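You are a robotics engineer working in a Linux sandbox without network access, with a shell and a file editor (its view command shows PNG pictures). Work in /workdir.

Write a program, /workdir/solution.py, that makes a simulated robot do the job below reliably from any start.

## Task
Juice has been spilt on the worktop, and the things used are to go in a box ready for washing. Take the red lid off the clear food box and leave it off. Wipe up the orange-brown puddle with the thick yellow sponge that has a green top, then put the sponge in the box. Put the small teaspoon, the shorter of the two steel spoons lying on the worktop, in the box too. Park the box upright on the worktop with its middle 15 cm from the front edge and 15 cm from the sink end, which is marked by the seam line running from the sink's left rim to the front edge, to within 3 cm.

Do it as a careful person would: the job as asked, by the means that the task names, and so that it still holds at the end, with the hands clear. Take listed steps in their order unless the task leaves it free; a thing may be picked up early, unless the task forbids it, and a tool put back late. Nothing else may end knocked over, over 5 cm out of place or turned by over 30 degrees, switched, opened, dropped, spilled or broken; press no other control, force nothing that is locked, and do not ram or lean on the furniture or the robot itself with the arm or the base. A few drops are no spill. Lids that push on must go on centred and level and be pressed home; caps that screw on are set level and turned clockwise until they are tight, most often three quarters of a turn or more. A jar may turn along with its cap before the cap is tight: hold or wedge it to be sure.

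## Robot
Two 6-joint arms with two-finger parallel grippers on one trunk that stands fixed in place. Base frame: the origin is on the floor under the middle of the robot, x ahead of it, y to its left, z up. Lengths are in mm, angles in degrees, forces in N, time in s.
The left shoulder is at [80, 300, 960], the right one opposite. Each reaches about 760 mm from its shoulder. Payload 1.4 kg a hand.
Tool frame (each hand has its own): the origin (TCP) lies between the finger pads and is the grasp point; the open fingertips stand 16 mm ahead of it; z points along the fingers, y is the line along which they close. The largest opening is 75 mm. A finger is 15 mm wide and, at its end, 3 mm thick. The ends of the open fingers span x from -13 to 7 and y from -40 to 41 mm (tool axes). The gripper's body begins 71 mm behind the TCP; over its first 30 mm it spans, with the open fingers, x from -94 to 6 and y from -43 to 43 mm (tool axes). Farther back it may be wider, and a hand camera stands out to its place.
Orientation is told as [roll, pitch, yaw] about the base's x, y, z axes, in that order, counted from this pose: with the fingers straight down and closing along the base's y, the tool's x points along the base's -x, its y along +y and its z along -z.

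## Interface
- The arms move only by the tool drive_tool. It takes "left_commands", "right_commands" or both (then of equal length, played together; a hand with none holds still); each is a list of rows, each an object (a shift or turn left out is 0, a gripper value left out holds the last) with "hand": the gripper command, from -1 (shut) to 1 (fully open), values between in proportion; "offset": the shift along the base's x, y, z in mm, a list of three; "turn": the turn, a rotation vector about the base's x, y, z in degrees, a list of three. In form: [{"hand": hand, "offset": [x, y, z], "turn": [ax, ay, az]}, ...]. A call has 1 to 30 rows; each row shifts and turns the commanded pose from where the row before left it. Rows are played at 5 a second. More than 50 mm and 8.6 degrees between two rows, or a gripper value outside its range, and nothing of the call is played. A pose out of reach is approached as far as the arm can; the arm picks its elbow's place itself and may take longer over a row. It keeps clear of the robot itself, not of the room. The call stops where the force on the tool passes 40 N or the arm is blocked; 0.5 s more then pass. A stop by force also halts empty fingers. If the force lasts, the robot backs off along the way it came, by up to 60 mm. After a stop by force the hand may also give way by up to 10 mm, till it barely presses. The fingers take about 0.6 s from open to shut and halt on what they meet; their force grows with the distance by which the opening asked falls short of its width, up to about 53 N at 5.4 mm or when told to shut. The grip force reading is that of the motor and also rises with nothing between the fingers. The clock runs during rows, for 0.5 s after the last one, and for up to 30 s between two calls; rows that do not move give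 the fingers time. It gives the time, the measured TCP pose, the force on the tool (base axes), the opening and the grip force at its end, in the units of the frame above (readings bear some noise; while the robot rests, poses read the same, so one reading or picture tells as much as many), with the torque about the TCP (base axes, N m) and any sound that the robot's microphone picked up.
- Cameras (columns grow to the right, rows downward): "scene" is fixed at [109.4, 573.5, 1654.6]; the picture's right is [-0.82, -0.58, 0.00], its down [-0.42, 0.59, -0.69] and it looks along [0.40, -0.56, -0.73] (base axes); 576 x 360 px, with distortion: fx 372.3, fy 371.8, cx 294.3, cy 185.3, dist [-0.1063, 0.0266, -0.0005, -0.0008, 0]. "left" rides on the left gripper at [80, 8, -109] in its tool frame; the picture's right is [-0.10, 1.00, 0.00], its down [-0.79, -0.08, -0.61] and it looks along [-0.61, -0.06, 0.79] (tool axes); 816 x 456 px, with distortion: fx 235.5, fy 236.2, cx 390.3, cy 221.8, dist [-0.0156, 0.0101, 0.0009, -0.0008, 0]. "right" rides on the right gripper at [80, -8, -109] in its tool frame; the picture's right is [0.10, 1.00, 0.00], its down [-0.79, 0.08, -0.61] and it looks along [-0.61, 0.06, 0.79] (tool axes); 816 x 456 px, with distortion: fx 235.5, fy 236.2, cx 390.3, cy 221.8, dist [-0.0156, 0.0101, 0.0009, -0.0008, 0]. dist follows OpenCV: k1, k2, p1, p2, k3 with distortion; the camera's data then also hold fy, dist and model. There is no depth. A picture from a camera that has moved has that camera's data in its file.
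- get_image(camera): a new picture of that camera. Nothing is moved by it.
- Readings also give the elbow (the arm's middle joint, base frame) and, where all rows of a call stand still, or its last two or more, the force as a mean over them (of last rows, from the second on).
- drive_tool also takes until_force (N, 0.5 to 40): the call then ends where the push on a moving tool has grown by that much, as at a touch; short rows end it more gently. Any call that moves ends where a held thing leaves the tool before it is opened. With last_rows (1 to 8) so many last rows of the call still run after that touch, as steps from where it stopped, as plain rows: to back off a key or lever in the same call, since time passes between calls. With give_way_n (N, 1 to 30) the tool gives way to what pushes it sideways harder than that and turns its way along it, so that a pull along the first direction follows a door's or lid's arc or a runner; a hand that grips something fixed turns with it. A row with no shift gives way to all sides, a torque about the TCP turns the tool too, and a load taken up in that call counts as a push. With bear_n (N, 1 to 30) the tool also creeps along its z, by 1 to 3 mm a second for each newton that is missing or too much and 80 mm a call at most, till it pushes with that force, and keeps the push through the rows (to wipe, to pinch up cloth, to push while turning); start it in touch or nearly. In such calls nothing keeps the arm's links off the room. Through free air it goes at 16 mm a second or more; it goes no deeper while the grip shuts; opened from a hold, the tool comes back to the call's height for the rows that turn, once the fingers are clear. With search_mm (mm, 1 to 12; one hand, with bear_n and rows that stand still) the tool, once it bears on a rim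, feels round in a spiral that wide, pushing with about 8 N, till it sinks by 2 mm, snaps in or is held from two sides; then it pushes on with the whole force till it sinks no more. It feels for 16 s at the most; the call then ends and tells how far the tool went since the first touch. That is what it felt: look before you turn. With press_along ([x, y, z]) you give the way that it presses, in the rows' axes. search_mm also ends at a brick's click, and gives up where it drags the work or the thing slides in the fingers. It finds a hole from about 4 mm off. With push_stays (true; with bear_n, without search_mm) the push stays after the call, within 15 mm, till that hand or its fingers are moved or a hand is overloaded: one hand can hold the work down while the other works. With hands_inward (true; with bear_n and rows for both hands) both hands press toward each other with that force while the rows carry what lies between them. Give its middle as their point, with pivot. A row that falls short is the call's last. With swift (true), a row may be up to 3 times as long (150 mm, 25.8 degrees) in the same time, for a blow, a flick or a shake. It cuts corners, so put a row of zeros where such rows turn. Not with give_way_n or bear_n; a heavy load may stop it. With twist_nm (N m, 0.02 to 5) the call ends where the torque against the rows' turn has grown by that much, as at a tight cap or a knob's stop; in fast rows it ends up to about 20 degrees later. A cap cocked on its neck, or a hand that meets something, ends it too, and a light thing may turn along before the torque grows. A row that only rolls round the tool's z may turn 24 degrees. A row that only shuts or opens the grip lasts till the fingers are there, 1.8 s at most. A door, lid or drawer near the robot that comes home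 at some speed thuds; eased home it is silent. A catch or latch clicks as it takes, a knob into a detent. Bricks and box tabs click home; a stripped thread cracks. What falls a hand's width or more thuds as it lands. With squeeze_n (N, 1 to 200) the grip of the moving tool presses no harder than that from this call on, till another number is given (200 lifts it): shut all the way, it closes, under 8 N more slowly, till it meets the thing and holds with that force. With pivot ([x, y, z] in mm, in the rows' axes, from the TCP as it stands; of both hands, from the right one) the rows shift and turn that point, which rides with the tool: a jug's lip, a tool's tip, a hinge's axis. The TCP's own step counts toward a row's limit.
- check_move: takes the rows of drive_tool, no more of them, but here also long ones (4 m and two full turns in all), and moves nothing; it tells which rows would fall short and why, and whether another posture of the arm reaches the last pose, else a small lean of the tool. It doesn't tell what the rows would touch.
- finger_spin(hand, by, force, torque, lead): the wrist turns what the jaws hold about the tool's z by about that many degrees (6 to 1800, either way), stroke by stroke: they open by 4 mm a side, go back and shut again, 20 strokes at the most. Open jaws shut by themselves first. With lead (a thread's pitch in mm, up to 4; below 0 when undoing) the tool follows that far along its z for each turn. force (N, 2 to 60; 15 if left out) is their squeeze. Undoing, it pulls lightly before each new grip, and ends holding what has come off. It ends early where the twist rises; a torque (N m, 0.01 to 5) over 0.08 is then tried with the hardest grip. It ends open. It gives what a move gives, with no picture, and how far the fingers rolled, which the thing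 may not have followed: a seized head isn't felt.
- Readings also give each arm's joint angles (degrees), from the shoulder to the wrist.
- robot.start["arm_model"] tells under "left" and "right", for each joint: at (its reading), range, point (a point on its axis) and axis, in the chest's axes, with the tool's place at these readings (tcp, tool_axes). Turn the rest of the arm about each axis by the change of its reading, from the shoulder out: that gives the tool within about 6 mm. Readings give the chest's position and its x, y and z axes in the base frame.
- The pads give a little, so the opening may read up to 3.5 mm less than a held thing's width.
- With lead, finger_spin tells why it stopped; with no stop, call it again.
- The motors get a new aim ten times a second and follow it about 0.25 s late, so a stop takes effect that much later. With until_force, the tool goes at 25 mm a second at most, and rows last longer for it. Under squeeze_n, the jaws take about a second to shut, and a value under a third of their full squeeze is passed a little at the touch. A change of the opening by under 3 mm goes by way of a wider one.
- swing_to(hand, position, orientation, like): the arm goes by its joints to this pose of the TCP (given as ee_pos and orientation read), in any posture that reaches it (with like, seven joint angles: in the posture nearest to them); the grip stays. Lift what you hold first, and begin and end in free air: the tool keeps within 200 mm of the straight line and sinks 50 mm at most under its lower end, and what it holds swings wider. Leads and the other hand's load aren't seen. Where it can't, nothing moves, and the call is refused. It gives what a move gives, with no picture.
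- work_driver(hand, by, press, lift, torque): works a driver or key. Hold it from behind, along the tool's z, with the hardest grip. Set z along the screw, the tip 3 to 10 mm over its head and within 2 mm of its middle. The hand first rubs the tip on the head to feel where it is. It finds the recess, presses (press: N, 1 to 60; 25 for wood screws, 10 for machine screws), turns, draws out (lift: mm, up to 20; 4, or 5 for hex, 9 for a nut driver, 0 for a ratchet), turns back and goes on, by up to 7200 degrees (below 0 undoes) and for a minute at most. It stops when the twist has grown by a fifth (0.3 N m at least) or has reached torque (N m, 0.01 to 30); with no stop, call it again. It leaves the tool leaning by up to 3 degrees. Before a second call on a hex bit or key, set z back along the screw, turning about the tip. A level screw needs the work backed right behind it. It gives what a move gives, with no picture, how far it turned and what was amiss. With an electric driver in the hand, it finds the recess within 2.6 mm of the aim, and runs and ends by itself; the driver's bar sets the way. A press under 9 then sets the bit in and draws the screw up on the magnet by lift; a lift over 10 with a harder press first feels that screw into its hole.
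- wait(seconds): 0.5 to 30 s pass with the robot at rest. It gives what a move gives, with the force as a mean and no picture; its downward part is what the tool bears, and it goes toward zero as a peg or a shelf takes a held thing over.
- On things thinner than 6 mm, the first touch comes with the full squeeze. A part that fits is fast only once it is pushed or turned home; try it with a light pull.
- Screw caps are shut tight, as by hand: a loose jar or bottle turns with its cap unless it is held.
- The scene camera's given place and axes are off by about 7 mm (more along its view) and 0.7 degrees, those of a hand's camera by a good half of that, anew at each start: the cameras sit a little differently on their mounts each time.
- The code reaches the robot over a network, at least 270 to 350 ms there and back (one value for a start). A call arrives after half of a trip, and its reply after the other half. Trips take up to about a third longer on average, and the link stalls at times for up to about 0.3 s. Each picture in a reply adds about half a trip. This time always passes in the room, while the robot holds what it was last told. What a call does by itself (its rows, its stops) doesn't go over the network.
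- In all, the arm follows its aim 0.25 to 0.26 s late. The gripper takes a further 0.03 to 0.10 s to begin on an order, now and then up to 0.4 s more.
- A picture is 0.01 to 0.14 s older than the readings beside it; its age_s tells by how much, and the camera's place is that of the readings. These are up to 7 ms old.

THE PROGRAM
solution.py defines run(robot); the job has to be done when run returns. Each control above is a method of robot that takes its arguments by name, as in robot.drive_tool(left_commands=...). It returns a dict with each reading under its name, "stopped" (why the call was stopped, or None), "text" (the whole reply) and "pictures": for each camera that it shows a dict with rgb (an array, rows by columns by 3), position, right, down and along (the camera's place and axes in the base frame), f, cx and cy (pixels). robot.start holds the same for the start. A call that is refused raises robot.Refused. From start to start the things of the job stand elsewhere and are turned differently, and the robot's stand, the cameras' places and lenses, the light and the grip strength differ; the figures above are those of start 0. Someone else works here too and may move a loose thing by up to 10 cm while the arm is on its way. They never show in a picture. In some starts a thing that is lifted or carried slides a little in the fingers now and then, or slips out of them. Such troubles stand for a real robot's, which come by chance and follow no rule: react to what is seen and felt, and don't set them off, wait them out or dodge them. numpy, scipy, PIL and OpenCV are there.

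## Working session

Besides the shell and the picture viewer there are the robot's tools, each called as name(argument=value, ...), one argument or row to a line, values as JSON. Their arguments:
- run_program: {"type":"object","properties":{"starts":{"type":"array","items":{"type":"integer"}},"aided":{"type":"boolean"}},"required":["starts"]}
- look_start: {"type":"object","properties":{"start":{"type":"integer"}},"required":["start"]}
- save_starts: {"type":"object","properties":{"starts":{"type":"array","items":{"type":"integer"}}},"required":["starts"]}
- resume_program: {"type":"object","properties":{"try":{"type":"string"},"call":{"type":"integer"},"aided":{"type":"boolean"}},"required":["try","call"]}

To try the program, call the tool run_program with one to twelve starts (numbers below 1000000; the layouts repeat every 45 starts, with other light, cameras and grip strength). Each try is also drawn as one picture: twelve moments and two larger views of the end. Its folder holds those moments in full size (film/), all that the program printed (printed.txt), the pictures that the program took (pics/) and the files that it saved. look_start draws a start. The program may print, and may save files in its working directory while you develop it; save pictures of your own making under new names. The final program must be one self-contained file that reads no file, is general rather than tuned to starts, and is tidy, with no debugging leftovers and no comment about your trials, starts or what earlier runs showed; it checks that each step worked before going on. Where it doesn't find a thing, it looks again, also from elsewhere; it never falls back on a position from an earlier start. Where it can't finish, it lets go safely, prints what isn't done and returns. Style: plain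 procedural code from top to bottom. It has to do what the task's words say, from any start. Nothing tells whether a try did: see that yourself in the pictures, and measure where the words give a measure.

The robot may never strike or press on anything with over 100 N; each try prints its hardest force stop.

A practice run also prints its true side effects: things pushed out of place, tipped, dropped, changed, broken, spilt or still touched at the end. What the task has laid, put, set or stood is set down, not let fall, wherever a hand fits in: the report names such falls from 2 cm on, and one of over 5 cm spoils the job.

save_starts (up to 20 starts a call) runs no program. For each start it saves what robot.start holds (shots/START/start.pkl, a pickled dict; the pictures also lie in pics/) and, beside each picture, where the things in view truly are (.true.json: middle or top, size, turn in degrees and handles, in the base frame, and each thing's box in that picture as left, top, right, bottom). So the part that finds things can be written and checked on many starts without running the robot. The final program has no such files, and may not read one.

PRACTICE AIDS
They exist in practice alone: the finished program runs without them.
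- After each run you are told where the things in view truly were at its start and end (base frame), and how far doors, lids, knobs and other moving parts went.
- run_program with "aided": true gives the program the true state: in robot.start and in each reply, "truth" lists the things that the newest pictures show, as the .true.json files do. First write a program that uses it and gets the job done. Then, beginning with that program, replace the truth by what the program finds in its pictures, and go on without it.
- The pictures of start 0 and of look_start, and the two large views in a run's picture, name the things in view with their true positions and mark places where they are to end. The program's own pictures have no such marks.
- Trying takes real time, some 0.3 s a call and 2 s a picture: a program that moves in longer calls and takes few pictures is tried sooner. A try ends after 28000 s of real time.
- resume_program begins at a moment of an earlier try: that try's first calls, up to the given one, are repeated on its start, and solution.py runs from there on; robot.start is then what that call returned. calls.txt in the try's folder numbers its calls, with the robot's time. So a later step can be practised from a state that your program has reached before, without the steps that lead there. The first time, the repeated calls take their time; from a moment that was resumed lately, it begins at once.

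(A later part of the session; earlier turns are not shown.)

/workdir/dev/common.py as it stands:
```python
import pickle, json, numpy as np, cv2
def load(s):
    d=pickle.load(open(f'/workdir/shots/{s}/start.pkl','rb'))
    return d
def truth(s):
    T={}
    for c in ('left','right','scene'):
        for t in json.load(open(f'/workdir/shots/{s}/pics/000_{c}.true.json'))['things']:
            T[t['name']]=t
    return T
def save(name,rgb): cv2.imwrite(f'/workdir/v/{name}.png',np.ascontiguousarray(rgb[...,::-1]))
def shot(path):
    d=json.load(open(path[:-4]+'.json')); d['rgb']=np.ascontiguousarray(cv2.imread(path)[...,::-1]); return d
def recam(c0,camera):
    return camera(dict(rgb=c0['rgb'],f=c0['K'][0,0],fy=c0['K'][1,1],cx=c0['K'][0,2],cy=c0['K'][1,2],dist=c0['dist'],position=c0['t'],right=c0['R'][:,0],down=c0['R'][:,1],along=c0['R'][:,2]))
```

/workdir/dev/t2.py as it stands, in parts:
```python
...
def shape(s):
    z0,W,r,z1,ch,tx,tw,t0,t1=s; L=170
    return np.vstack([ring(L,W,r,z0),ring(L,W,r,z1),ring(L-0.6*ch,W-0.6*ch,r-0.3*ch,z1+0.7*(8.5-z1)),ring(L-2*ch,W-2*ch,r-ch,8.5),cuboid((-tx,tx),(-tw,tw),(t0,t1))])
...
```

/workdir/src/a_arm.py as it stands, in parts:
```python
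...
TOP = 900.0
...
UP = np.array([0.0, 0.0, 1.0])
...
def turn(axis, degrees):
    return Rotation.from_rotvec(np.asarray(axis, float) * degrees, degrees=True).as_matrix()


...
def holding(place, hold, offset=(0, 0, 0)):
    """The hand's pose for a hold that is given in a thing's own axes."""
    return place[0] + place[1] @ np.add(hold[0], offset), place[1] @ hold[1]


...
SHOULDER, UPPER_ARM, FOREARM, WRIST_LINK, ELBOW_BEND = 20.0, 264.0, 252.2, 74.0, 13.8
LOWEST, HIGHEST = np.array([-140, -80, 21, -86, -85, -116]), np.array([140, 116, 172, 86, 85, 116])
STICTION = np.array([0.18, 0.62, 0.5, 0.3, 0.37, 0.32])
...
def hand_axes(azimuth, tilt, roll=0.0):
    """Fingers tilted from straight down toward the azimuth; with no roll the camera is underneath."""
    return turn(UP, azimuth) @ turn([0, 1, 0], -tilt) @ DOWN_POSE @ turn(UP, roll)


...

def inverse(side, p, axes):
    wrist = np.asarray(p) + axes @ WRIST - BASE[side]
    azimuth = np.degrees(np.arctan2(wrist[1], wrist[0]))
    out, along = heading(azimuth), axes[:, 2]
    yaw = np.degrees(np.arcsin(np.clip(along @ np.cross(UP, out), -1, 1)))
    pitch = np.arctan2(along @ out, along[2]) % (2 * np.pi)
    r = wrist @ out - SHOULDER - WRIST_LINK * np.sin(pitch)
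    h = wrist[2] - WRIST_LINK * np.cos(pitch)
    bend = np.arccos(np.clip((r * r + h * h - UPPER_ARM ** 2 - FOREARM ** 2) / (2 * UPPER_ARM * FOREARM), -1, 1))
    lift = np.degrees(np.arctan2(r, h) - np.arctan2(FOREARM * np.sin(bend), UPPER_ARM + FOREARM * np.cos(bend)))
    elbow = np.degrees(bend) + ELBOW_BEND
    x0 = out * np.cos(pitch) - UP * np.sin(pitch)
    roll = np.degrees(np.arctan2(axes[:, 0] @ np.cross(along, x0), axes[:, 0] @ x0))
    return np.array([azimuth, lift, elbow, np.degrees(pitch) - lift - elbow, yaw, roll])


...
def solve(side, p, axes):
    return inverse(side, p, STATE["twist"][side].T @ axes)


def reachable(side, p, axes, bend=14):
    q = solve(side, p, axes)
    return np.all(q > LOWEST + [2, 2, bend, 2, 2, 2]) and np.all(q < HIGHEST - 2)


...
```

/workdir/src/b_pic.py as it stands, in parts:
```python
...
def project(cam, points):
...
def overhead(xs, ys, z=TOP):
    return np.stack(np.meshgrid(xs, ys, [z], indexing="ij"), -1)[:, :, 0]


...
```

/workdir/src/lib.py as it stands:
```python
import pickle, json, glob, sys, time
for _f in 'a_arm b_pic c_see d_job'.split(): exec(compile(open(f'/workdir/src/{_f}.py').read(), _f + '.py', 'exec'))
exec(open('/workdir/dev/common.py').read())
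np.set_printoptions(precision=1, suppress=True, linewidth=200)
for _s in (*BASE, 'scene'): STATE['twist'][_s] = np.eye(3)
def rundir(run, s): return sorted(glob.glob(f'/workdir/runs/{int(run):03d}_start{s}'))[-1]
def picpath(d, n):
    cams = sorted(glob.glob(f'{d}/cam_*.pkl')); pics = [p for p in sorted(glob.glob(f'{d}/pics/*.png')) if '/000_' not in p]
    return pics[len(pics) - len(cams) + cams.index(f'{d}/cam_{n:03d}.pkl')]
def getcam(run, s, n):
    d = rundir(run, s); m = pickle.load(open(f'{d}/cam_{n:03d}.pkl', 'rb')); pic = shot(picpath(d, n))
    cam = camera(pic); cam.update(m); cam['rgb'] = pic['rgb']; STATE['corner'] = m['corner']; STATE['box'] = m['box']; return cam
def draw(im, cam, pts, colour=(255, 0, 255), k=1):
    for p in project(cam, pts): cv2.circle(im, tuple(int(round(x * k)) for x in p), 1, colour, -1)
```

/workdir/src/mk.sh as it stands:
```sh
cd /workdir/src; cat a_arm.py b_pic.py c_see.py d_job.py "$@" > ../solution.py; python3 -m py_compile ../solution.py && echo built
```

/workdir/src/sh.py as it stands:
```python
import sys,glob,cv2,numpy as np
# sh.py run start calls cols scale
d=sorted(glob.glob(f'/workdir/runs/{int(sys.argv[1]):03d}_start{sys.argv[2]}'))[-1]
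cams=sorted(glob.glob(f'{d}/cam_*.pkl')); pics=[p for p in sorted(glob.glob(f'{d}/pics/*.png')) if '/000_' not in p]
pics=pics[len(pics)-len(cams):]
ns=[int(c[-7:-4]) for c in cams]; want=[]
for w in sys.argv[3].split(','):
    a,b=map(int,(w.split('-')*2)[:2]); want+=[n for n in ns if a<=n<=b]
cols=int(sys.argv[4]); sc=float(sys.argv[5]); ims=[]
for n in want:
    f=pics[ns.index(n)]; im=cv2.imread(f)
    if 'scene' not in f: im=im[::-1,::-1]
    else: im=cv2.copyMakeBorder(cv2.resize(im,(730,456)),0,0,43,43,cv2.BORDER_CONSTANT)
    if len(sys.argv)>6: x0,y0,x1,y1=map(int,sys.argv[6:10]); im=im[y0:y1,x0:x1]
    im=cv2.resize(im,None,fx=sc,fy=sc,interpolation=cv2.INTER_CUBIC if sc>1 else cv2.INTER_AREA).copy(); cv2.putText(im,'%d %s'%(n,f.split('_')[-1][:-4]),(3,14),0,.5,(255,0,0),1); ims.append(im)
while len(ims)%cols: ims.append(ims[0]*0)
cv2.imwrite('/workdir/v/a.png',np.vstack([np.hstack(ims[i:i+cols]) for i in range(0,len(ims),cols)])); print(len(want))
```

View /workdir/runs/050_start1/film.png

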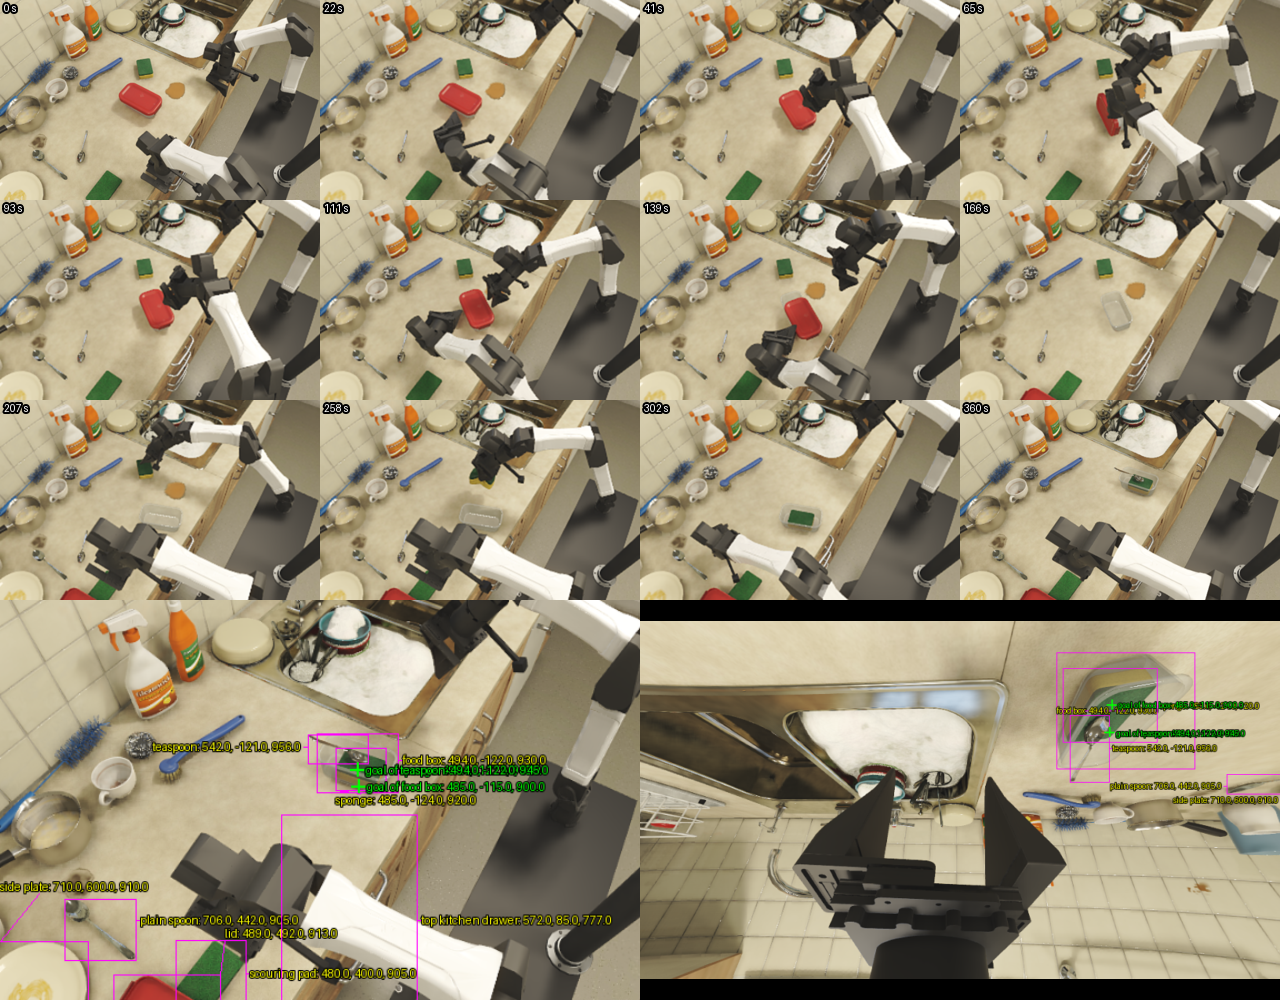

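```bash
cd /workdir/runs/; cat > /workdir/src/lg.sh <<'E'
# lg.sh run start from to
awk -v a=${3:-0} -v b=${4:-9999} '$1>=a && $1<=b' /workdir/runs/$(printf %03d $1)_start$2/log.txt | awk '/ score /{s=$4; next} {if(s!=""){print $0 " s" s; s=""} else print}' | sed -E 's/ +/ /g; s/, /,/g; s/\.0 / /g; s/ y t / /; s/ t0//g' | cut -c1-${5:-150}
E
ls -la --time-style=full-iso 050_start*/log.txt 050_start*/cam_004.pkl; sh /workdir/src/lg.sh 50 1
```

```text
-rw-r--r-- 1 agent agent  1391 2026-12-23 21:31:30.791436323 +0000 050_start0/cam_004.pkl
-rw-r--r-- 1 agent agent 19650 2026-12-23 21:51:32.955791979 +0000 050_start0/log.txt
-rw-r--r-- 1 agent agent  1474 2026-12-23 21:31:30.578529646 +0000 050_start1/cam_004.pkl
-rw-r--r-- 1 agent agent 15118 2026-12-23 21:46:38.021987508 +0000 050_start1/log.txt
-rw-r--r-- 1 agent agent  1474 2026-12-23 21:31:28.911490955 +0000 050_start2/cam_004.pkl
-rw-r--r-- 1 agent agent 17653 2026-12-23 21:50:28.544768768 +0000 050_start2/log.txt
-rw-r--r-- 1 agent agent  1474 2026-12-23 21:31:30.903192467 +0000 050_start4/cam_004.pkl
-rw-r--r-- 1 agent agent 15776 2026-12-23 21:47:20.387474573 +0000 050_start4/log.txt
 4 5 look right [392,-233,1030] lid[570,50,959] y0 food [570,50,930] y0 spong[671,-121,916] teasp[650,316,907] y122
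 4 5 see_marks -> [343,-271,900]
 6 8 look right [464,-123,1044] lid[570,50,959] y0 food [570,50,930] y0 spong[671,-121,916] teasp[650,316,907] y122
 6 8 see_juice -> [arr(2731,3)]
 6 8 see_puddle -> [[499,-92,900],arr(2731,3)]
 6 8 > take_lid_off([[499,-92,900],arr(2731,3)])
 8 10 look left [445,459,1044] lid[570,50,959] y0 food [570,50,930] y0 spong[671,-121,916] teasp[650,316,907] y122
 8 10 see_room_for_lid -> ([498,549,913] y15 s0) s33.47
 11 16 look left [448,106,1060] lid[570,50,959] y0 food [570,50,930] y0 spong[671,-121,916] teasp[650,316,907] y122
 11 16 see_lid -> ([572,54,956] y-0 s0) s1.00
 11 16 > pinch_lid(([572,54,956] y-0 s0),1)
 13 20 look left [509,175,1020] lid[570,50,959] y0 food [570,50,930] y0 spong[671,-121,916] teasp[650,316,907] y122
 13 20 track_lid -> ([578,48,954] y-1 s0) s0.98
 16 23 look left [530,140,960] lid[570,50,959] y0 food [570,50,930] y0 spong[671,-121,916] teasp[650,316,907] y122
 16 23 track_lid -> ([580,45,953] y0 s0) s0.96
 18 25 look left [541,119,954] lid[570,50,959] y0 food [570,50,930] y0 spong[671,-121,916] teasp[650,316,907] y122
 18 25 track_lid -> ([581,43,952] y-1 s0) s0.95
 21 30 grip left 0 -> 15.7 f54 at [556,95,956]
 21 30 pinch_lid -> ([581,43,952] y-1 s0)
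 23 34 grip left 50 -> 49.7 f0 at [499,114,958]
 24 35 > pop_lid(([492,57,952] y-32 s0))
 24 35 > pinch_lid(([492,57,952] y-32 s0),-1)
 29 45 look left [373,-12,1014] lid[486,55,959] y-29 food [486,55,930] y-29 spong[671,-121,916] teasp[650,316,907] y122
 29 45 track_lid -> ([496,61,958] y-29 s0) s0.99
 32 48 look left [410,4,967] lid[486,55,959] y-29 food [486,55,930] y-29 spong[671,-121,916] teasp[650,316,907] y122
 32 48 track_lid -> ([498,59,957] y-29 s0) s0.97
 35 51 look left [428,14,956] lid[486,55,959] y-29 food [486,55,930] y-29 spong[671,-121,916] teasp[650,316,907] y122
 35 51 track_lid -> ([496,58,956] y-28 s0) s0.95
 38 56 grip left 0 -> 16.1 f54.4 at [448,25,960]
 38 56 pinch_lid -> ([496,58,956] y-28 s0)
 39 60 > peel_lid(([496,58,956] y-28 s0))
 41 63 look right [467,-1,1057] lid[511,93,950] y-33 t76 food [496,69,943] y-33 t76 spong[671,-121,916] teasp[650,316,907] y122
 41 63 track_tipped_lid -> ([509,101,955] y-33 s76) s0.99
 43 65 look right [475,47,1030] lid[511,93,950] y-33 t76 food [496,69,943] y-33 t76 spong[671,-121,916] teasp[650,316,907] y122
 43 65 track_tipped_lid -> ([508,102,957] y-33 s76) s0.95
 45 67 look right [477,54,1009] lid[511,93,950] y-33 t77 food [495,69,943] y-33 t77 spong[671,-121,916] teasp[650,316,907] y122
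 45 67 track_tipped_lid -> ([508,105,956] y-33 s76) s0.92
 48 73 !! ['left'] heard: pop
 54 86 grip left 50 -> 49.7 f0.1 at [450,29,970]
 55 88 pop_lid -> ([496,58,956] y-28 s0)
 55 88 > shift_lid(([496,58,956] y-28 s0))
 60 97 look left [550,159,1008] lid[491,54,961] y-35 food [491,54,930] y-35 spong[671,-121,916] teasp[650,316,907] y122
 60 97 track_lid -> ([497,50,958] y-36 s0) s1.00
 63 100 look left [550,121,964] lid[491,54,961] y-35 food [491,54,930] y-35 spong[671,-121,916] teasp[650,316,907] y122
 63 100 track_lid -> ([497,49,959] y-36 s0) s0.95
 67 106 look right [430,-45,1013] lid[491,54,961] y-35 food [491,54,930] y-35 spong[671,-121,916] teasp[650,316,907] y122
 67 106 track_lid -> ([493,65,976] y-32 s4) s1.00
 69 108 look right [446,-9,984] lid[491,54,961] y-35 food [491,54,930] y-35 spong[671,-121,916] teasp[650,316,907] y122
 69 108 track_lid -> ([492,64,973] y-34 s4) s0.98
 77 124 shift_lid -> ([447,95,976] y-34 s0)
 77 124 > lay_lid_aside(([447,95,976] y-34 s0),([498,549,913] y15 s0))
 79 125 look right [372,-44,1108] lid[445,84,965] y-33 t11 food [492,54,930] y-36 spong[671,-121,916] teasp[650,316,907] y122
 82 129 look left [447,197,981] lid[445,84,965] y-33 t11 food [492,54,930] y-36 spong[671,-121,916] teasp[650,316,907] y122
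 82 129 track_lid -> ([453,81,964] y-33 s11) s0.96
 85 132 look left [448,164,967] lid[445,84,965] y-33 t11 food [492,54,930] y-36 spong[671,-121,916] teasp[650,316,907] y122
 85 132 track_lid -> ([451,79,961] y-34 s10) s0.95
 88 139 grip left 0 -> 18.9 f7.5 at [448,141,966]
 90 142 grip left 0 -> 15.7 f53.8 at [448,141,1010]
 91 142 look right [372,-44,1108] lid[445,80,1004] y-32 t9 food [492,54,930] y-36 spong[671,-121,916] teasp[650,316,907] y122
 91 142 track_box -> ([489,57,939] y-35 s0) s0.34
 95 152 grip left 0 -> 16.1 f6.1 at [453,596,1005]
 96 154 grip left 26 -> 24.8 f0 at [455,596,1008]
 97 157 !! ['left'] stopped in row 12 (left hand): the arm was blocked (hand on something outside); the commanded pose is now the measured one
101 163 look left [447,527,1057] lid[489,492,913] y5 t174 food [492,54,930] y-36 spong[671,-121,916] teasp[650,316,907] y122
101 163 see_lid -> None s0.84
103 166 look left [343,552,1118] lid[489,492,913] y5 t174 food [492,54,930] y-36 spong[671,-121,916] teasp[650,316,907] y122
103 166 see_lid -> ([494,486,923] y4 s0) s0.79
103 166 > put_box(left,([458,80,930] y22 s0),25)
105 170 look left [425,93,1056] lid[489,492,913] y5 t174 food [492,54,930] y-36 spong[671,-121,916] teasp[650,316,907] y122
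105 170 see_box -> ([491,61,929] y-35 s0) s0.50
105 170 > slide_box(left,([491,61,929] y-35 s0),([458,80,930] y22 s0))
107 173 look left [485,114,1037] lid[489,492,913] y5 t174 food [492,54,930] y-36 spong[671,-121,916] teasp[650,316,907] y122
107 173 track_box -> ([491,61,929] y-36 s0) s0.52
110 176 look left [509,100,994] lid[489,492,913] y5 t174 food [492,54,930] y-36 spong[671,-121,916] teasp[650,316,907] y122
110 176 track_box -> ([492,58,928] y-36 s0) s0.40
112 182 grip left 0 -> 8 f10 at [516,89,953]
115 188 grip left 30 -> 29.7 f0.1 at [445,114,956]
119 193 look left [417,98,1043] lid[489,492,913] y5 t174 food [459,71,930] y21 spong[671,-121,916] teasp[650,316,907] y122
119 193 see_box -> ([458,78,930] y22 s0) s0.47
119 193 put_box -> ([458,78,930] y22 s0)
120 196 > wipe_puddle([[499,-92,900],arr(2731,3)])
120 196 > take_sponge([659,-122,900])
121 198 grip right 75 -> 74.9 f0.1 at [404,-350,1088]
123 200 look right [510,-168,1077] lid[489,492,913] y5 t174 food [459,71,930] y21 spong[671,-121,916] teasp[650,316,907] y122
123 200 see_sponge -> ([666,-118,928] y-46 s0) s0.93
123 200 > drag(right,([666,-118,928] y-46 s0),track_sponge,[0,17.76,13],75,[-60,-18,0],45.00)
125 204 look right [630,-120,1023] lid[489,492,913] y5 t174 food [459,71,930] y21 spong[671,-121,916] teasp[650,316,907] y122
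125 204 track_sponge -> ([664,-115,932] y-46 s0) s0.95
128 207 look right [668,-105,978] lid[489,492,913] y5 t174 food [459,71,930] y21 spong[671,-121,916] teasp[650,316,907] y122
128 207 track_sponge -> ([665,-113,932] y-42 s0) s0.89
131 216 !! ['right'] stopped in row 5 (right hand): the force on the tool passed its limit at 40 N (the readings are from after the stop); the command
132 217 grip right 75 -> 74.5 f0 at [606,-117,968]
135 221 look right [497,-172,1074] lid[489,492,913] y5 t174 food [459,71,930] y21 spong[571,-148,916] teasp[650,316,907] y122
135 221 see_sponge -> ([566,-146,931] y11 s0) s0.91
138 224 look right [520,-155,1007] lid[489,492,913] y5 t174 food [459,71,930] y21 spong[571,-148,916] teasp[650,316,907] y122
138 224 track_sponge -> ([567,-146,929] y11 s0) s0.88
141 227 look right [554,-149,969] lid[489,492,913] y5 t174 food [459,71,930] y21 spong[571,-148,916] teasp[650,316,907] y122
141 227 track_sponge -> ([568,-147,926] y11 s0) s0.79
143 232 grip right 28 -> 29 f10.3 at [570,-147,937]
144 233 take_sponge -> ([0,0,10] y180 s42)
147 236 look right [470,-117,1037] lid[489,492,913] y5 t174 food [459,71,930] y21 spong[471,-123,1016] teasp[650,316,907] y122
147 236 see_juice -> [arr(2312,3)]
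147 236 > wipe(arr(2312,3))
161 260 look right [489,-117,1040] lid[489,492,913] y5 t174 food [459,71,930] y21 spong[489,-120,1017] teasp[650,316,907] y122
161 260 see_juice -> []
161 260 wipe_puddle -> ([0,0,10] y180 s42)
161 260 > load_sponge(([0,0,10] y180 s42))
163 262 look right [400,24,1057] lid[489,492,913] y5 t174 food [459,71,930] y21 spong[400,18,1035] teasp[650,316,907] y122
163 262 see_box -> ([456,86,933] y28 s0) s0.22
165 265 look right [448,83,1046] lid[489,492,913] y5 t174 food [459,71,930] y21 spong[453,77,1022] teasp[650,316,907] y122
165 265 track_box -> ([457,80,941] y21 s0) s0.33
168 268 look right [457,81,1006] lid[489,492,913] y5 t174 food [459,71,930] y21 spong[461,75,982] teasp[650,316,907] y122
168 268 track_box -> ([457,78,941] y21 s0) s0.38
173 276 grip right 64 -> 64 f0.1 at [457,78,980]
176 279 look right [400,30,1052] lid[489,492,913] y5 t174 food [459,71,930] y21 spong[459,71,920] teasp[650,316,907] y122
176 279 see_box -> ([457,80,938] y24 s0) s0.53
177 279 look right [400,30,1052] lid[489,492,913] y5 t174 food [459,71,930] y21 spong[459,71,920] teasp[650,316,907] y122
177 279 sponge_in_box -> True
178 284 > load_spoon()
178 284 > take_spoon([633,219,900])
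179 286 grip left 75 -> 74.9 f0 at [406,349,1090]
181 287 look left [520,236,1066] lid[489,492,913] y5 t174 food [459,71,930] y21 spong[459,71,920] teasp[650,316,907] y122
181 287 see_spoon -> ([645,314,905] y125 s0) s0.51
181 287 spoon_hold -> ([-5,0,16] y30 s43)
184 290 look left [617,324,991] lid[489,492,913] y5 t174 food [459,71,930] y21 spong[459,71,920] teasp[650,316,907] y122
184 290 track_spoon -> ([646,319,908] y120 s0) s0.58
187 294 look left [646,317,957] lid[489,492,913] y5 t174 food [459,71,930] y21 spong[459,71,920] teasp[650,316,907] y122
187 294 track_spoon -> ([638,317,902] y122 s0) s0.62
191 302 grip left 0 -> 2.1 f25.6 at [638,314,913]
192 302 look left [638,314,913] lid[489,492,913] y5 t174 food [459,71,930] y21 spong[459,71,920] teasp[646,313,912] y144 t84
192 302 track_spoon -> ([628,332,905] y155 s0) s0.58
193 305 take_spoon -> ([17,-12,8] y177 s42)
196 308 look left [435,95,1036] lid[489,492,913] y5 t174 food [459,71,930] y21 spong[459,71,920] teasp[440,89,1028] y141 t82
196 308 see_box -> ([458,77,931] y22 s0) s0.40
198 312 look left [499,49,1009] food [459,71,930] y21 spong[459,71,920] teasp[503,50,1001] y-172 t78
198 312 track_box -> ([463,75,928] y22 s0) s0.31
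201 315 look left [477,71,991] lid[489,492,913] y5 t174 food [452,73,930] y26 spong[451,73,920] teasp[481,70,984] y-170 t84
201 315 track_box -> ([455,79,930] y27 s0) s0.35
203 321 grip left 16 -> 16.1 f0 at [478,82,948]
204 323 > park_box()
208 329 look right [399,22,1058] lid[489,492,913] y5 t174 food [451,74,930] y26 spong[441,69,920] teasp[490,87,956] y-153 t16
208 329 see_box -> ([447,82,939] y29 s0) s0.54
208 329 > slide_box(right,([447,82,939] y29 s0),([493,-121,930] y10 s0))
210 332 look right [440,32,1050] lid[489,492,913] y5 t174 food [451,74,930] y26 spong[441,69,920] teasp[490,87,956] y-153 t16
210 332 track_box -> ([449,78,941] y26 s0) s0.47
213 336 look right [461,38,1000] lid[489,492,913] y5 t174 food [451,74,930] y26 spong[441,69,920] teasp[490,87,956] y-153 t16
213 336 track_box -> ([448,78,941] y27 s0) s0.49
216 343 grip right 0 -> 7 f17.1 at [466,43,971]
219 349 grip right 30 -> 30.1 f0 at [499,-161,965]
223 353 look right [465,-132,1035] lid[489,492,913] y5 t174 food [494,-122,930] y10 spong[485,-124,920] teasp[542,-121,956] y-168 t15
223 353 see_box -> ([493,-117,937] y10 s0) s0.45
225 356 look right [389,-212,1105] lid[489,492,913] y5 t174 food [494,-122,930] y10 spong[485,-124,920] teasp[542,-121,956] y-168 t15
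225 356 see_marks -> [346,-272,900]
225 356 track_box -> ([494,-123,939] y9 s0) s0.50
225 356 > let_go()
```

```bash
cd /workdir/src; cat > lg.sh <<'E'
# lg.sh run start from to keep
python3 - "$@" <<'P'
import sys,re,glob
a=sys.argv[1:]+['']*5
lo,hi=int(a[2] or 0),int(a[3] or 9999); last={}; s=''
for l in open(glob.glob(f'/workdir/runs/{int(a[0]):03d}_start{a[1]}/log.txt')[0]):
    n=int(l.split()[0]); l=re.sub(r' +',' ',l.strip()).replace(', ',',')
    if ' score ' in l: s=' s'+l.split()[-1][1:]; continue
    if ' look ' in l:
        def f(m):
            t=re.sub(r' y t$| t0$','',m.group(0).replace('.0','')); k=t[:3]
            if last.get(k)==t: return ''
            last[k]=t; return t
        l=re.sub(r'(lid|food |spong|teasp)\[.*?\] y\S* t\S*',f,l); l=re.sub(' +',' ',l)
        pend=l.strip()
        if lo<=n<=hi: print(('\n' if 1 else '')+pend,end='')
        continue
    if lo<=n<=hi:
        if re.match(r'\d+ \d+ (see|track)_',l): print(' |',re.sub(r'^\d+ \d+ (see_|track_)','',l).replace(' -> ','=').replace(' s0)',')')+s,end='')
        else: print('\n'+l[:110],end='')
    s=''
print()
P
E
sh lg.sh 50 0 36 135
```

```text
36 57 > peel_lid(([506,37,967] y-29 s0))
38 59 look right [474,-18,1069] lid[530,78,950] y-32 t78 food [515,53,944] y-32 t78 | tipped_lid=([531,73,952] y-32 s75) s.94
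41 63 look right [500,19,1019] | tipped_lid=([529,73,951] y-32 s76) s.94
44 66 look right [499,23,1001] | tipped_lid=([531,72,950] y-32 s76) s.94
48 72 !! ['left'] heard: pop
54 86 grip left 50 -> 49.7 f0.1 at [461,9,984]
55 88 pop_lid -> ([506,37,967] y-29 s0)
55 88 > shift_lid(([506,37,967] y-29 s0))
59 96 look left [558,137,1017] lid[513,41,961] y-34 food [513,41,930] y-34 | lid=([498,64,988] y-34) s.83
62 99 look left [546,137,992] | lid=([509,36,966] y-34) s.96
66 106 look left [452,67,1049] lid[512,40,961] y-33 food [512,41,930] y-33 | lid=([512,34,966] y-33 s1) s.99
66 106 > pop_lid(([512,34,966] y-33 s0))
66 106 > pinch_lid(([512,34,966] y-33 s0),-1)
69 112 look left [392,-34,1032] | lid=([510,35,965] y-33) s.99
71 114 look left [420,-17,973] | lid=([512,39,968] y-33) s.96
74 117 look left [439,-1,968] | lid=([510,39,968] y-33) s.96
77 122 grip left 0 -> 15.9 f53.1 at [462,9,973]
77 122 pinch_lid -> ([510,39,968] y-33 s0)
78 126 > peel_lid(([510,39,968] y-33 s0))
80 129 look right [476,-17,1070] lid[531,79,950] y-37 t78 food [513,54,943] y-36 t77 | tipped_lid=([535,80,948] y-36 s76) s.95
83 132 look right [502,30,1025] lid[532,79,950] y-37 t78 food [513,54,943] y-37 t77 | tipped_lid=([533,78,948] y-37 s77) s.93
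86 135 look right [501,31,1003] lid[532,79,950] y-37 t79 food [513,54,943] y-37 t78 | tipped_lid=([533,75,949] y-37 s78) s.95
99 160 grip left 50 -> 49.7 f0.0 at [462,15,984]
104 167 look left [444,74,1055] lid[514,44,961] y-39 food [515,44,930] y-39 | lid=([516,40,966] y-39 s1) s.99
104 167 > pop_lid(([516,40,966] y-39 s0))
104 167 > pinch_lid(([516,40,966] y-39 s0),-1)
107 173 look left [393,-16,1028] | lid=([513,37,966] y-39) s.99
110 177 look left [418,-3,973] | lid=([514,42,969] y-40) s.93
113 180 look left [437,11,969] | lid=([512,41,969] y-39) s.96
115 183 grip left 0 -> 15.9 f52.9 at [458,19,974]
115 183 pinch_lid -> ([512,41,969] y-39 s0)
116 187 > peel_lid(([512,41,969] y-39 s0))
118 190 look right [470,-9,1067] lid[538,78,951] y-42 t79 food [518,55,944] y-42 t78 | tipped_lid=([538,72,953] y-43 s76) s.94
120 192 look right [496,26,1027] | tipped_lid=([536,72,952] y-43 s76) s.93
123 195 look right [497,28,1004] | tipped_lid=([539,72,950] y-43 s76) s.94
129 205 !! ['left'] stopped in row 1 (right hand): the force on the tool passed its limit at 40 N (the reading
135 218 grip left 50 -> 49.7 f0.0 at [463,21,985]
```

```bash
cd /workdir/src; sh lg.sh 50 2 70 250
```

```text
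76 118 shift_lid -> ([447,89,975] y-27 s0)
76 118 > lay_lid_aside(([447,89,975] y-27 s0),([487,552,913] y15 s0))
78 120 look right [371,-48,1107] lid[452,82,965] y-28 t10 food [499,57,930] y-29
81 123 look left [434,191,979] | lid=([448,81,970] y-28 s10) s.97
84 126 look left [436,163,972] | lid=([450,79,970] y-28 s10) s.97
87 132 grip left 0 -> 18.9 f10.5 at [439,141,976]
89 136 grip left 0 -> 15.7 f55.5 at [438,140,1019]
90 136 look right [370,-47,1108] lid[450,80,1003] y-25 t10 | box=([502,57,942] y-31) s.28
94 145 grip left 0 -> 16.4 f7.0 at [440,597,990]
95 147 grip left 26 -> 25.5 f0.0 at [441,594,992]
96 149 !! ['left'] stopped in row 10 (left hand): the force on the tool passed its limit at 40 N (the readings
100 156 look left [423,513,1060] lid[537,354,958] y40 t50 | lid=None s.79
102 159 look left [362,539,1107] lid[513,351,949] y89 t30 | lid=([512,353,958] y-89 s32) s.00
102 159 > pinch_lid(([512,353,958] y-89 s0),1)
103 162 !! ['left'] stopped in row 9 (left hand): the force on the tool passed its limit at 40 N (the readings
107 167 look left [479,347,1030] lid[500,261,955] y99 t35 | lid=([502,260,956] y-78 s36) s.00
107 167 > pinch_lid(([502,260,956] y-78 s0),1)
108 170 !! ['left'] stopped in row 11 (left hand): the force on the tool passed its limit at 40 N (the reading
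112 176 look left [473,264,1035] lid[540,253,914] y74 t4 | lid=([542,251,918] y71 s1) s.00
112 176 > put_box(left,([457,80,930] y22 s0),25)
114 178 look left [449,76,1050] | box=([498,54,933] y-28) s.56
114 178 > slide_box(left,([498,54,933] y-28 s0),([457,80,930] y22 s0))
116 181 look left [489,107,1040] | box=([496,57,936] y-29) s.52
119 184 look left [508,97,1000] | box=([496,57,937] y-29) s.54
122 191 grip left 0 -> 7.3 f17.4 at [515,91,962]
125 196 grip left 30 -> 30.1 f0.1 at [443,117,965]
129 200 look left [432,93,1036] food [458,86,930] y22 | box=([455,85,936] y23) s.56
129 200 put_box -> ([455,85,936] y23 s0)
130 204 > wipe_puddle([[496,-91,900],arr(2695,3)])
130 204 > take_sponge([656,-121,900])
131 205 grip right 75 -> 74.9 f0.0 at [404,-349,1089]
133 207 look right [503,-167,1076] | sponge=([612,-187,930] y71) s.96
133 207 > drag(right,([612,-187,930] y71 s0),track_sponge,[0,-17.28,13],75,[-24,-5,0],-45.00)
135 212 look right [579,-200,1024] | sponge=([614,-188,934] y72) s.96
138 215 look right [622,-196,980] | sponge=([614,-187,932] y72) s.97
142 223 grip right 75 -> 74.9 f0.1 at [596,-187,983]
145 229 look right [511,-207,1060] spong[594,-193,916] | sponge=([589,-194,928] y58) s.96
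148 232 look right [564,-231,1004] | sponge=([592,-201,929] y57) s.74
151 236 look right [584,-211,970] | sponge=None s.11
152 237 grip right 75 -> 74.9 f0.0 at [584,-211,970]
155 241 look right [508,-210,1045] | sponge=([586,-192,922] y58) s.96
158 245 look right [564,-228,992] | sponge=([594,-201,929] y56) s.76
161 248 look right [589,-211,972] | sponge=([592,-198,925] y57) s.69
164 252 grip right 28 -> 29.0 f9.6 at [593,-197,940]
165 254 take_sponge -> ([0,0,10] y180 s42)
168 257 look right [463,-115,1027] spong[473,-115,1021] | juice=[arr(2080,3)]
168 257 > wipe(arr(2080,3))
182 280 look right [488,-114,1040] spong[490,-116,1019] | juice=[]
182 280 wipe_puddle -> ([0,0,10] y180 s42)
182 280 > load_sponge(([0,0,10] y180 s42))
184 282 look right [400,32,1054] spong[404,27,1031] | box=None s.18
186 285 look right [294,28,1112] spong[302,19,1089] | box=None s.14
188 288 look right [392,-77,1116] spong[393,-76,1095] | box=None s.14
190 291 look right [314,42,1046] spong[318,34,1023] | box=([495,113,928] y23) s.28
192 294 look right [454,81,985] food [461,70,930] y21 spong[447,63,934] | box=([487,143,928] y32) s.17
195 297 look right [461,112,946] food [467,93,930] y28 spong[466,97,923] | box=([465,111,944] y32) s.23
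198 301 look right [409,36,1071] food [446,73,930] y29 spong[415,35,1050] | box=([441,77,941] y29) s.43
200 303 look right [431,73,1051] spong[439,67,1027] | box=([443,83,942] y30) s.33
203 306 look right [443,84,1015] spong[450,80,990] | box=([442,80,944] y27) s.33
208 315 grip right 64 -> 64.0 f0.1 at [444,81,987]
211 317 look right [386,23,1059] spong[450,74,920] | box=([443,79,940] y30) s.43
212 317 look right [386,23,1059]
212 317 sponge_in_box -> True
213 322 > load_spoon()
213 322 > take_spoon([632,222,900])
214 323 grip left 75 -> 74.9 f0.0 at [403,351,1092]
216 325 look left [520,237,1066] | spoon=([695,172,900] y-15) s.45
216 325 spoon_hold -> None
216 325 > drag(left,([695,172,900] y-15 s0),track_spoon,[-24,0,4],60,[-86,17,0],0)
219 330 look left [623,188,988] | spoon=([686,160,911] y-22) s.46
222 333 look left [656,172,948] | spoon=([678,159,917] y-19) s.49
226 341 grip left 75 -> 74.5 f0.0 at [561,187,960]
229 346 look left [498,213,1065] lid[513,262,915] y68 t5 teasp[613,175,907] y-19 t5 | spoon=None
231 348 look left [472,292,1117] | spoon=None
232 348 look scene | spoon=None
233 348 look right [404,-350,1091] | spoon=None
235 352 look left [388,134,1128] | spoon=None
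237 355 look left [471,195,1036] | spoon=None
239 357 look left [543,215,1078] | spoon=None
241 359 look left [496,310,1066] | spoon=None
243 361 look left [503,112,1067] | spoon=None
245 364 look left [456,309,1062] | spoon=None
247 366 look left [410,118,1084] | spoon=None
247 366 > let_go()
```

```bash
cd /workdir/src; cat > t3.py <<'E'
exec(open('lib.py').read())
def top(cam,x0,x1,y0,y1,z=TOP,step=1.0):
    g=overhead(np.arange(x1,x0,-step),np.arange(y1,y0,-step),z); px=project(cam,g).astype(np.float32).reshape(g.shape[0],-1,2)
    return cv2.remap(cam['rgb'],px,None,cv2.INTER_LINEAR)
cam=getcam(50,1,8); b=np.array([570,50])
im=top(cam,b[0]-260,b[0]+300,b[1]+50,b[1]+1000)
for x in range(-200,300,100): cv2.line(im,(0,300-x),(950,300-x),(0,0,255),1); cv2.putText(im,str(x),(0,300-x),0,.5,(0,0,255))
for y in range(100,1000,100): cv2.line(im,(1000-y,0),(1000-y,560),(0,0,255),1); cv2.putText(im,str(y),(1000-y,12),0,.5,(0,0,255))
save('a',np.vstack([im,np.pad(cam['rgb'][::-1,::-1],((0,0),(0,134),(0,0)))]))
E
python3 t3.py; grep -rn "966\|930" ../dev/*.py | head -10
```

```text
../dev/e.py:15:    box=np.array([518,49,930.]); B=turn(UP,-29)
../dev/e.py:20:    goal=np.array([520,45,930.])
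```

View /workdir/v/a.png

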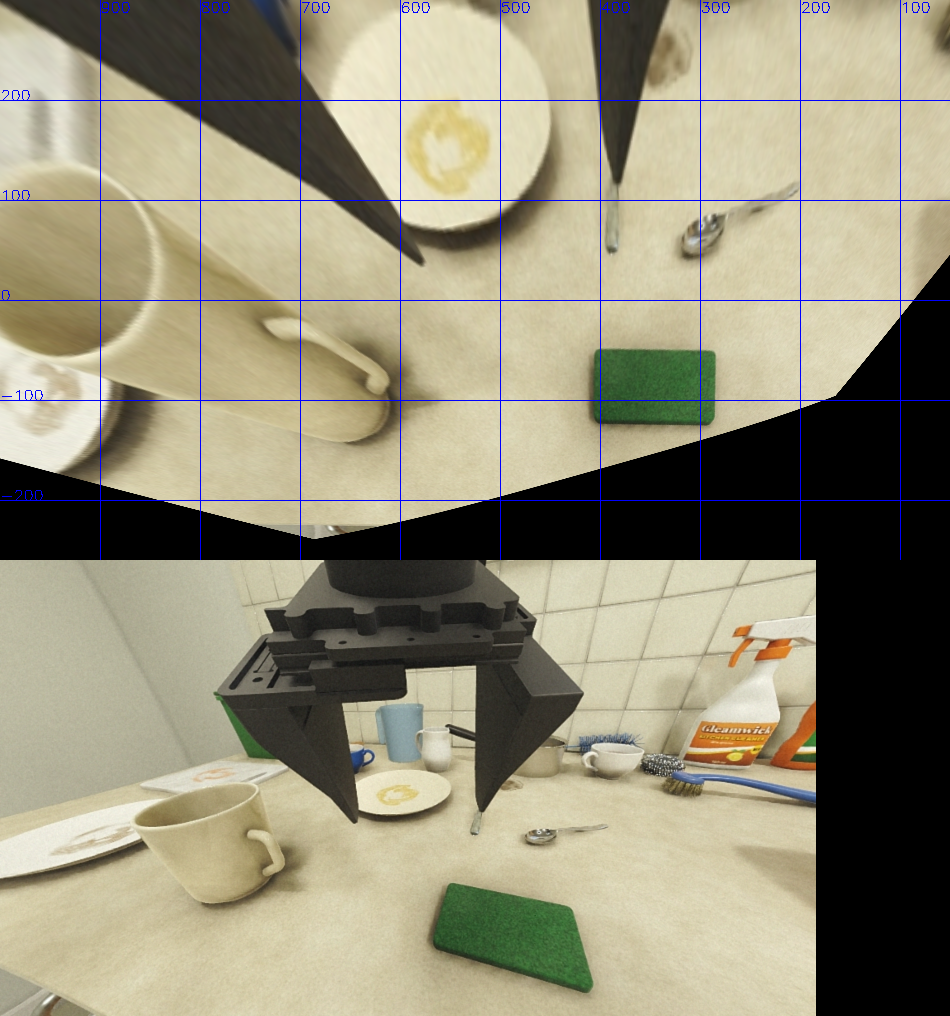

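```bash
cd /workdir/src; python3 sh.py 50 2 184,186,190,192,200,203 2 0.8
```

```text
6
```

View /workdir/v/a.png

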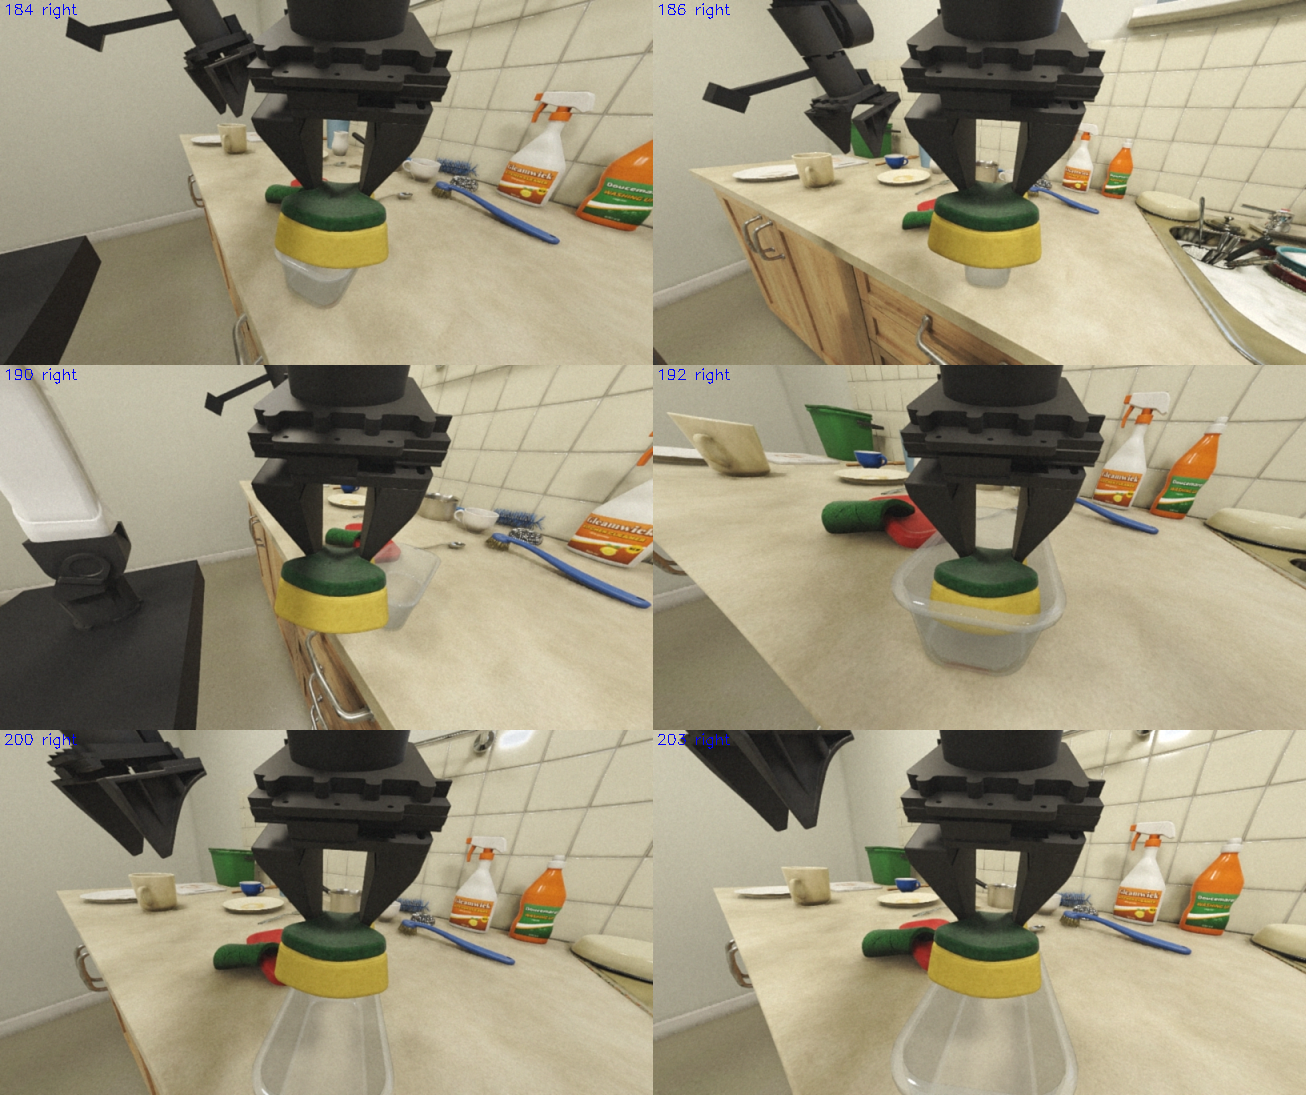

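```bash
cd /workdir/src; python3 - <<'E'
def sub(f,a,b):
    s=open(f).read(); assert s.count(a)==1,(f,a,s.count(a)); open(f,'w').write(s.replace(a,b))
sub('a_arm.py','''def inverse(side, p, axes):
''','''def inverse(side, p, axes):
    """The joint angles for a pose; beyond its reach, the hand stays short at the same height."""
''')
sub('a_arm.py','''    r = wrist @ out - SHOULDER - WRIST_LINK * np.sin(pitch)
    h = wrist[2] - WRIST_LINK * np.cos(pitch)
''','''    h = wrist[2] - WRIST_LINK * np.cos(pitch)
    r = min(wrist @ out - SHOULDER - WRIST_LINK * np.sin(pitch), np.sqrt(max(STRETCH ** 2 - h * h, 0)))
''')
sub('a_arm.py','LOWEST, HIGHEST =','STRETCH = 515.0\nLOWEST, HIGHEST =')
E
cat > t4.py <<'E'
exec(open('lib.py').read())
for bx in (520,570,620):
  for by in (0,50,100):
    edge=bx-235; ymax=by-105
    c=np.array([max(edge+105,430),ymax+100,930.]); out=[]
    for yaw in (0,10,20,30,40):
        box=(c,turn(UP,yaw))
        e=lambda side,t,z,x=0: solve(side,*holding(box,(np.array([x,0,z-930.]),hand_axes(0,t))))
        f=lambda side,*a: '%3d%s'%(e(side,*a)[2],' ' if reachable(side,*holding(box,(np.array([a[2] if len(a)>2 else 0,0,a[1]-930.]),hand_axes(0,a[0])))) else '*')
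        out.append(f('right',42,954)+f('right',46,1015)+'/'+f('left',43,950)+f('left',60,965)+f('left',60,1020))
    print(c[:2],' | '.join(out))
# right-edge lid carry
for c,yaw in (([447,85,965],-33),([455,30,965],-33),([440,140,965],-38),([440,140,1010],-28)):
    for sk in (37,25):
        print(c,yaw,sk,solve('left',*holding((np.array(c,float),turn(UP,yaw)),(np.array([-40,-49,4.]),hand_axes(sk,80,90)))),solve('left',*holding((np.array(c,float),turn(UP,yaw)),(np.array([-58,-84,4.]),hand_axes(sk,80,90)))))
for c in ([430,490,913],[530,590,913],[430,590,913]):
    print(c,solve('left',*holding((np.array(c,float),np.eye(3)),(np.array([-60,-74,18.]),hand_axes(37,70,90)))))
E
python3 t4.py; python3 sh.py 50 0 59,62 2 0.8
```

```text
[430.  -5.]  87  79 / 87 104  94  |  92  85 / 80  95  85  |  95  89 / 71  83  71  |  97  91 / 59  65  50  |  98  91 / 42* 39* 21*
[430.  45.]  73  64 / 98 114 105  |  79  72 / 93 107  97  |  84  77 / 86  98  87  |  87  80 / 77  84  73  |  88  82 / 66  67  52*
[430.  95.]  53  40 /107 123 114  |  63  53 /103 118 108  |  69  61 / 97 110 100  |  73  66 / 90  99  88  |  75  69 / 82  85  74 
[440.  -5.]  85  77 / 85 102  92  |  90  83 / 78  93  83  |  93  87 / 68  81  70  |  95  89 / 56  64  48  |  95  89 / 38* 35* 21*
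[440.  45.]  71  62 / 96 113 103  |  77  70 / 91 106  96  |  82  75 / 84  96  86  |  84  78 / 75  83  71  |  85  79 / 64  65  50*
[440.  95.]  50  35 /105 122 112  |  60  50 /101 116 106  |  67  59 / 95 108  98  |  71  64 / 88  98  87  |  73  66 / 79  84  72 
[490.  -5.]  73  65 / 72  93  83  |  78  71 / 65  85  74  |  81  75 / 53  72  59  |  83  76 / 35  53  30* |  82  76 / 21* 21* 21*
[490.  45.]  56  45 / 85 104  94  |  64  55 / 79  97  87  |  68  61 / 71  88  77  |  71  64 / 61  74  61  |  72  65 / 45  53  31*
[490.  95.]  21* 21*/ 94 113 103  |  41  23*/ 90 107  98  |  50  39 / 84 100  90  |  54  46 / 76  89  78  |  56  48 / 66  74  61 
[447, 85, 965] -33 37 [-60.1  16.8 134.9 -39.7  62.4  70.3] [-66.9  16.4 133.  -31.1  68.5  63.4]
[447, 85, 965] -33 25 [-58.2  12.2 144.2 -51.1  49.1  78.2] [-65.7  11.8 143.5 -47.   56.3  74.7]
[455, 30, 965] -33 37 [-63.2  25.3 121.  -31.8  65.2  67.6] [-69.   25.5 118.3 -22.8  70.3  60.5]
[455, 30, 965] -33 25 [-61.8  20.6 131.4 -45.4  52.6  76.7] [-68.2  20.7 130.1 -41.3  58.7  73.2]
[440, 140, 965] -38 37 [-54.5   5.4 152.3 -51.2  52.3  76.8] [-63.    3.6 152.5 -45.5  60.4  71.9]
[440, 140, 965] -38 25 [-50.4   0.3 159.8 -57.7  36.8  82.4] [-60.1  -1.9 161.  -54.6  46.2  79.4]
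[440, 140, 1010] -28 37 [-56.7   3.  137.7 -27.6  63.8  69. ] [-64.1   3.4 134.8 -17.   70.4  60.3]
[440, 140, 1010] -28 25 [-54.7  -3.6 146.9 -37.4  50.6  77.6] [-63.   -3.5 145.5 -32.6  58.6  73.2]
[430, 490, 913] [ -3.6  -5.3 162.7 -41.8  37.7  73.7]
[530, 590, 913] [ 15.6  17.1 138.2 -44.   20.1  82.3]
[430, 590, 913] [ 22.3  -0.1 160.2 -49.5  13.8  84.9]
2
```

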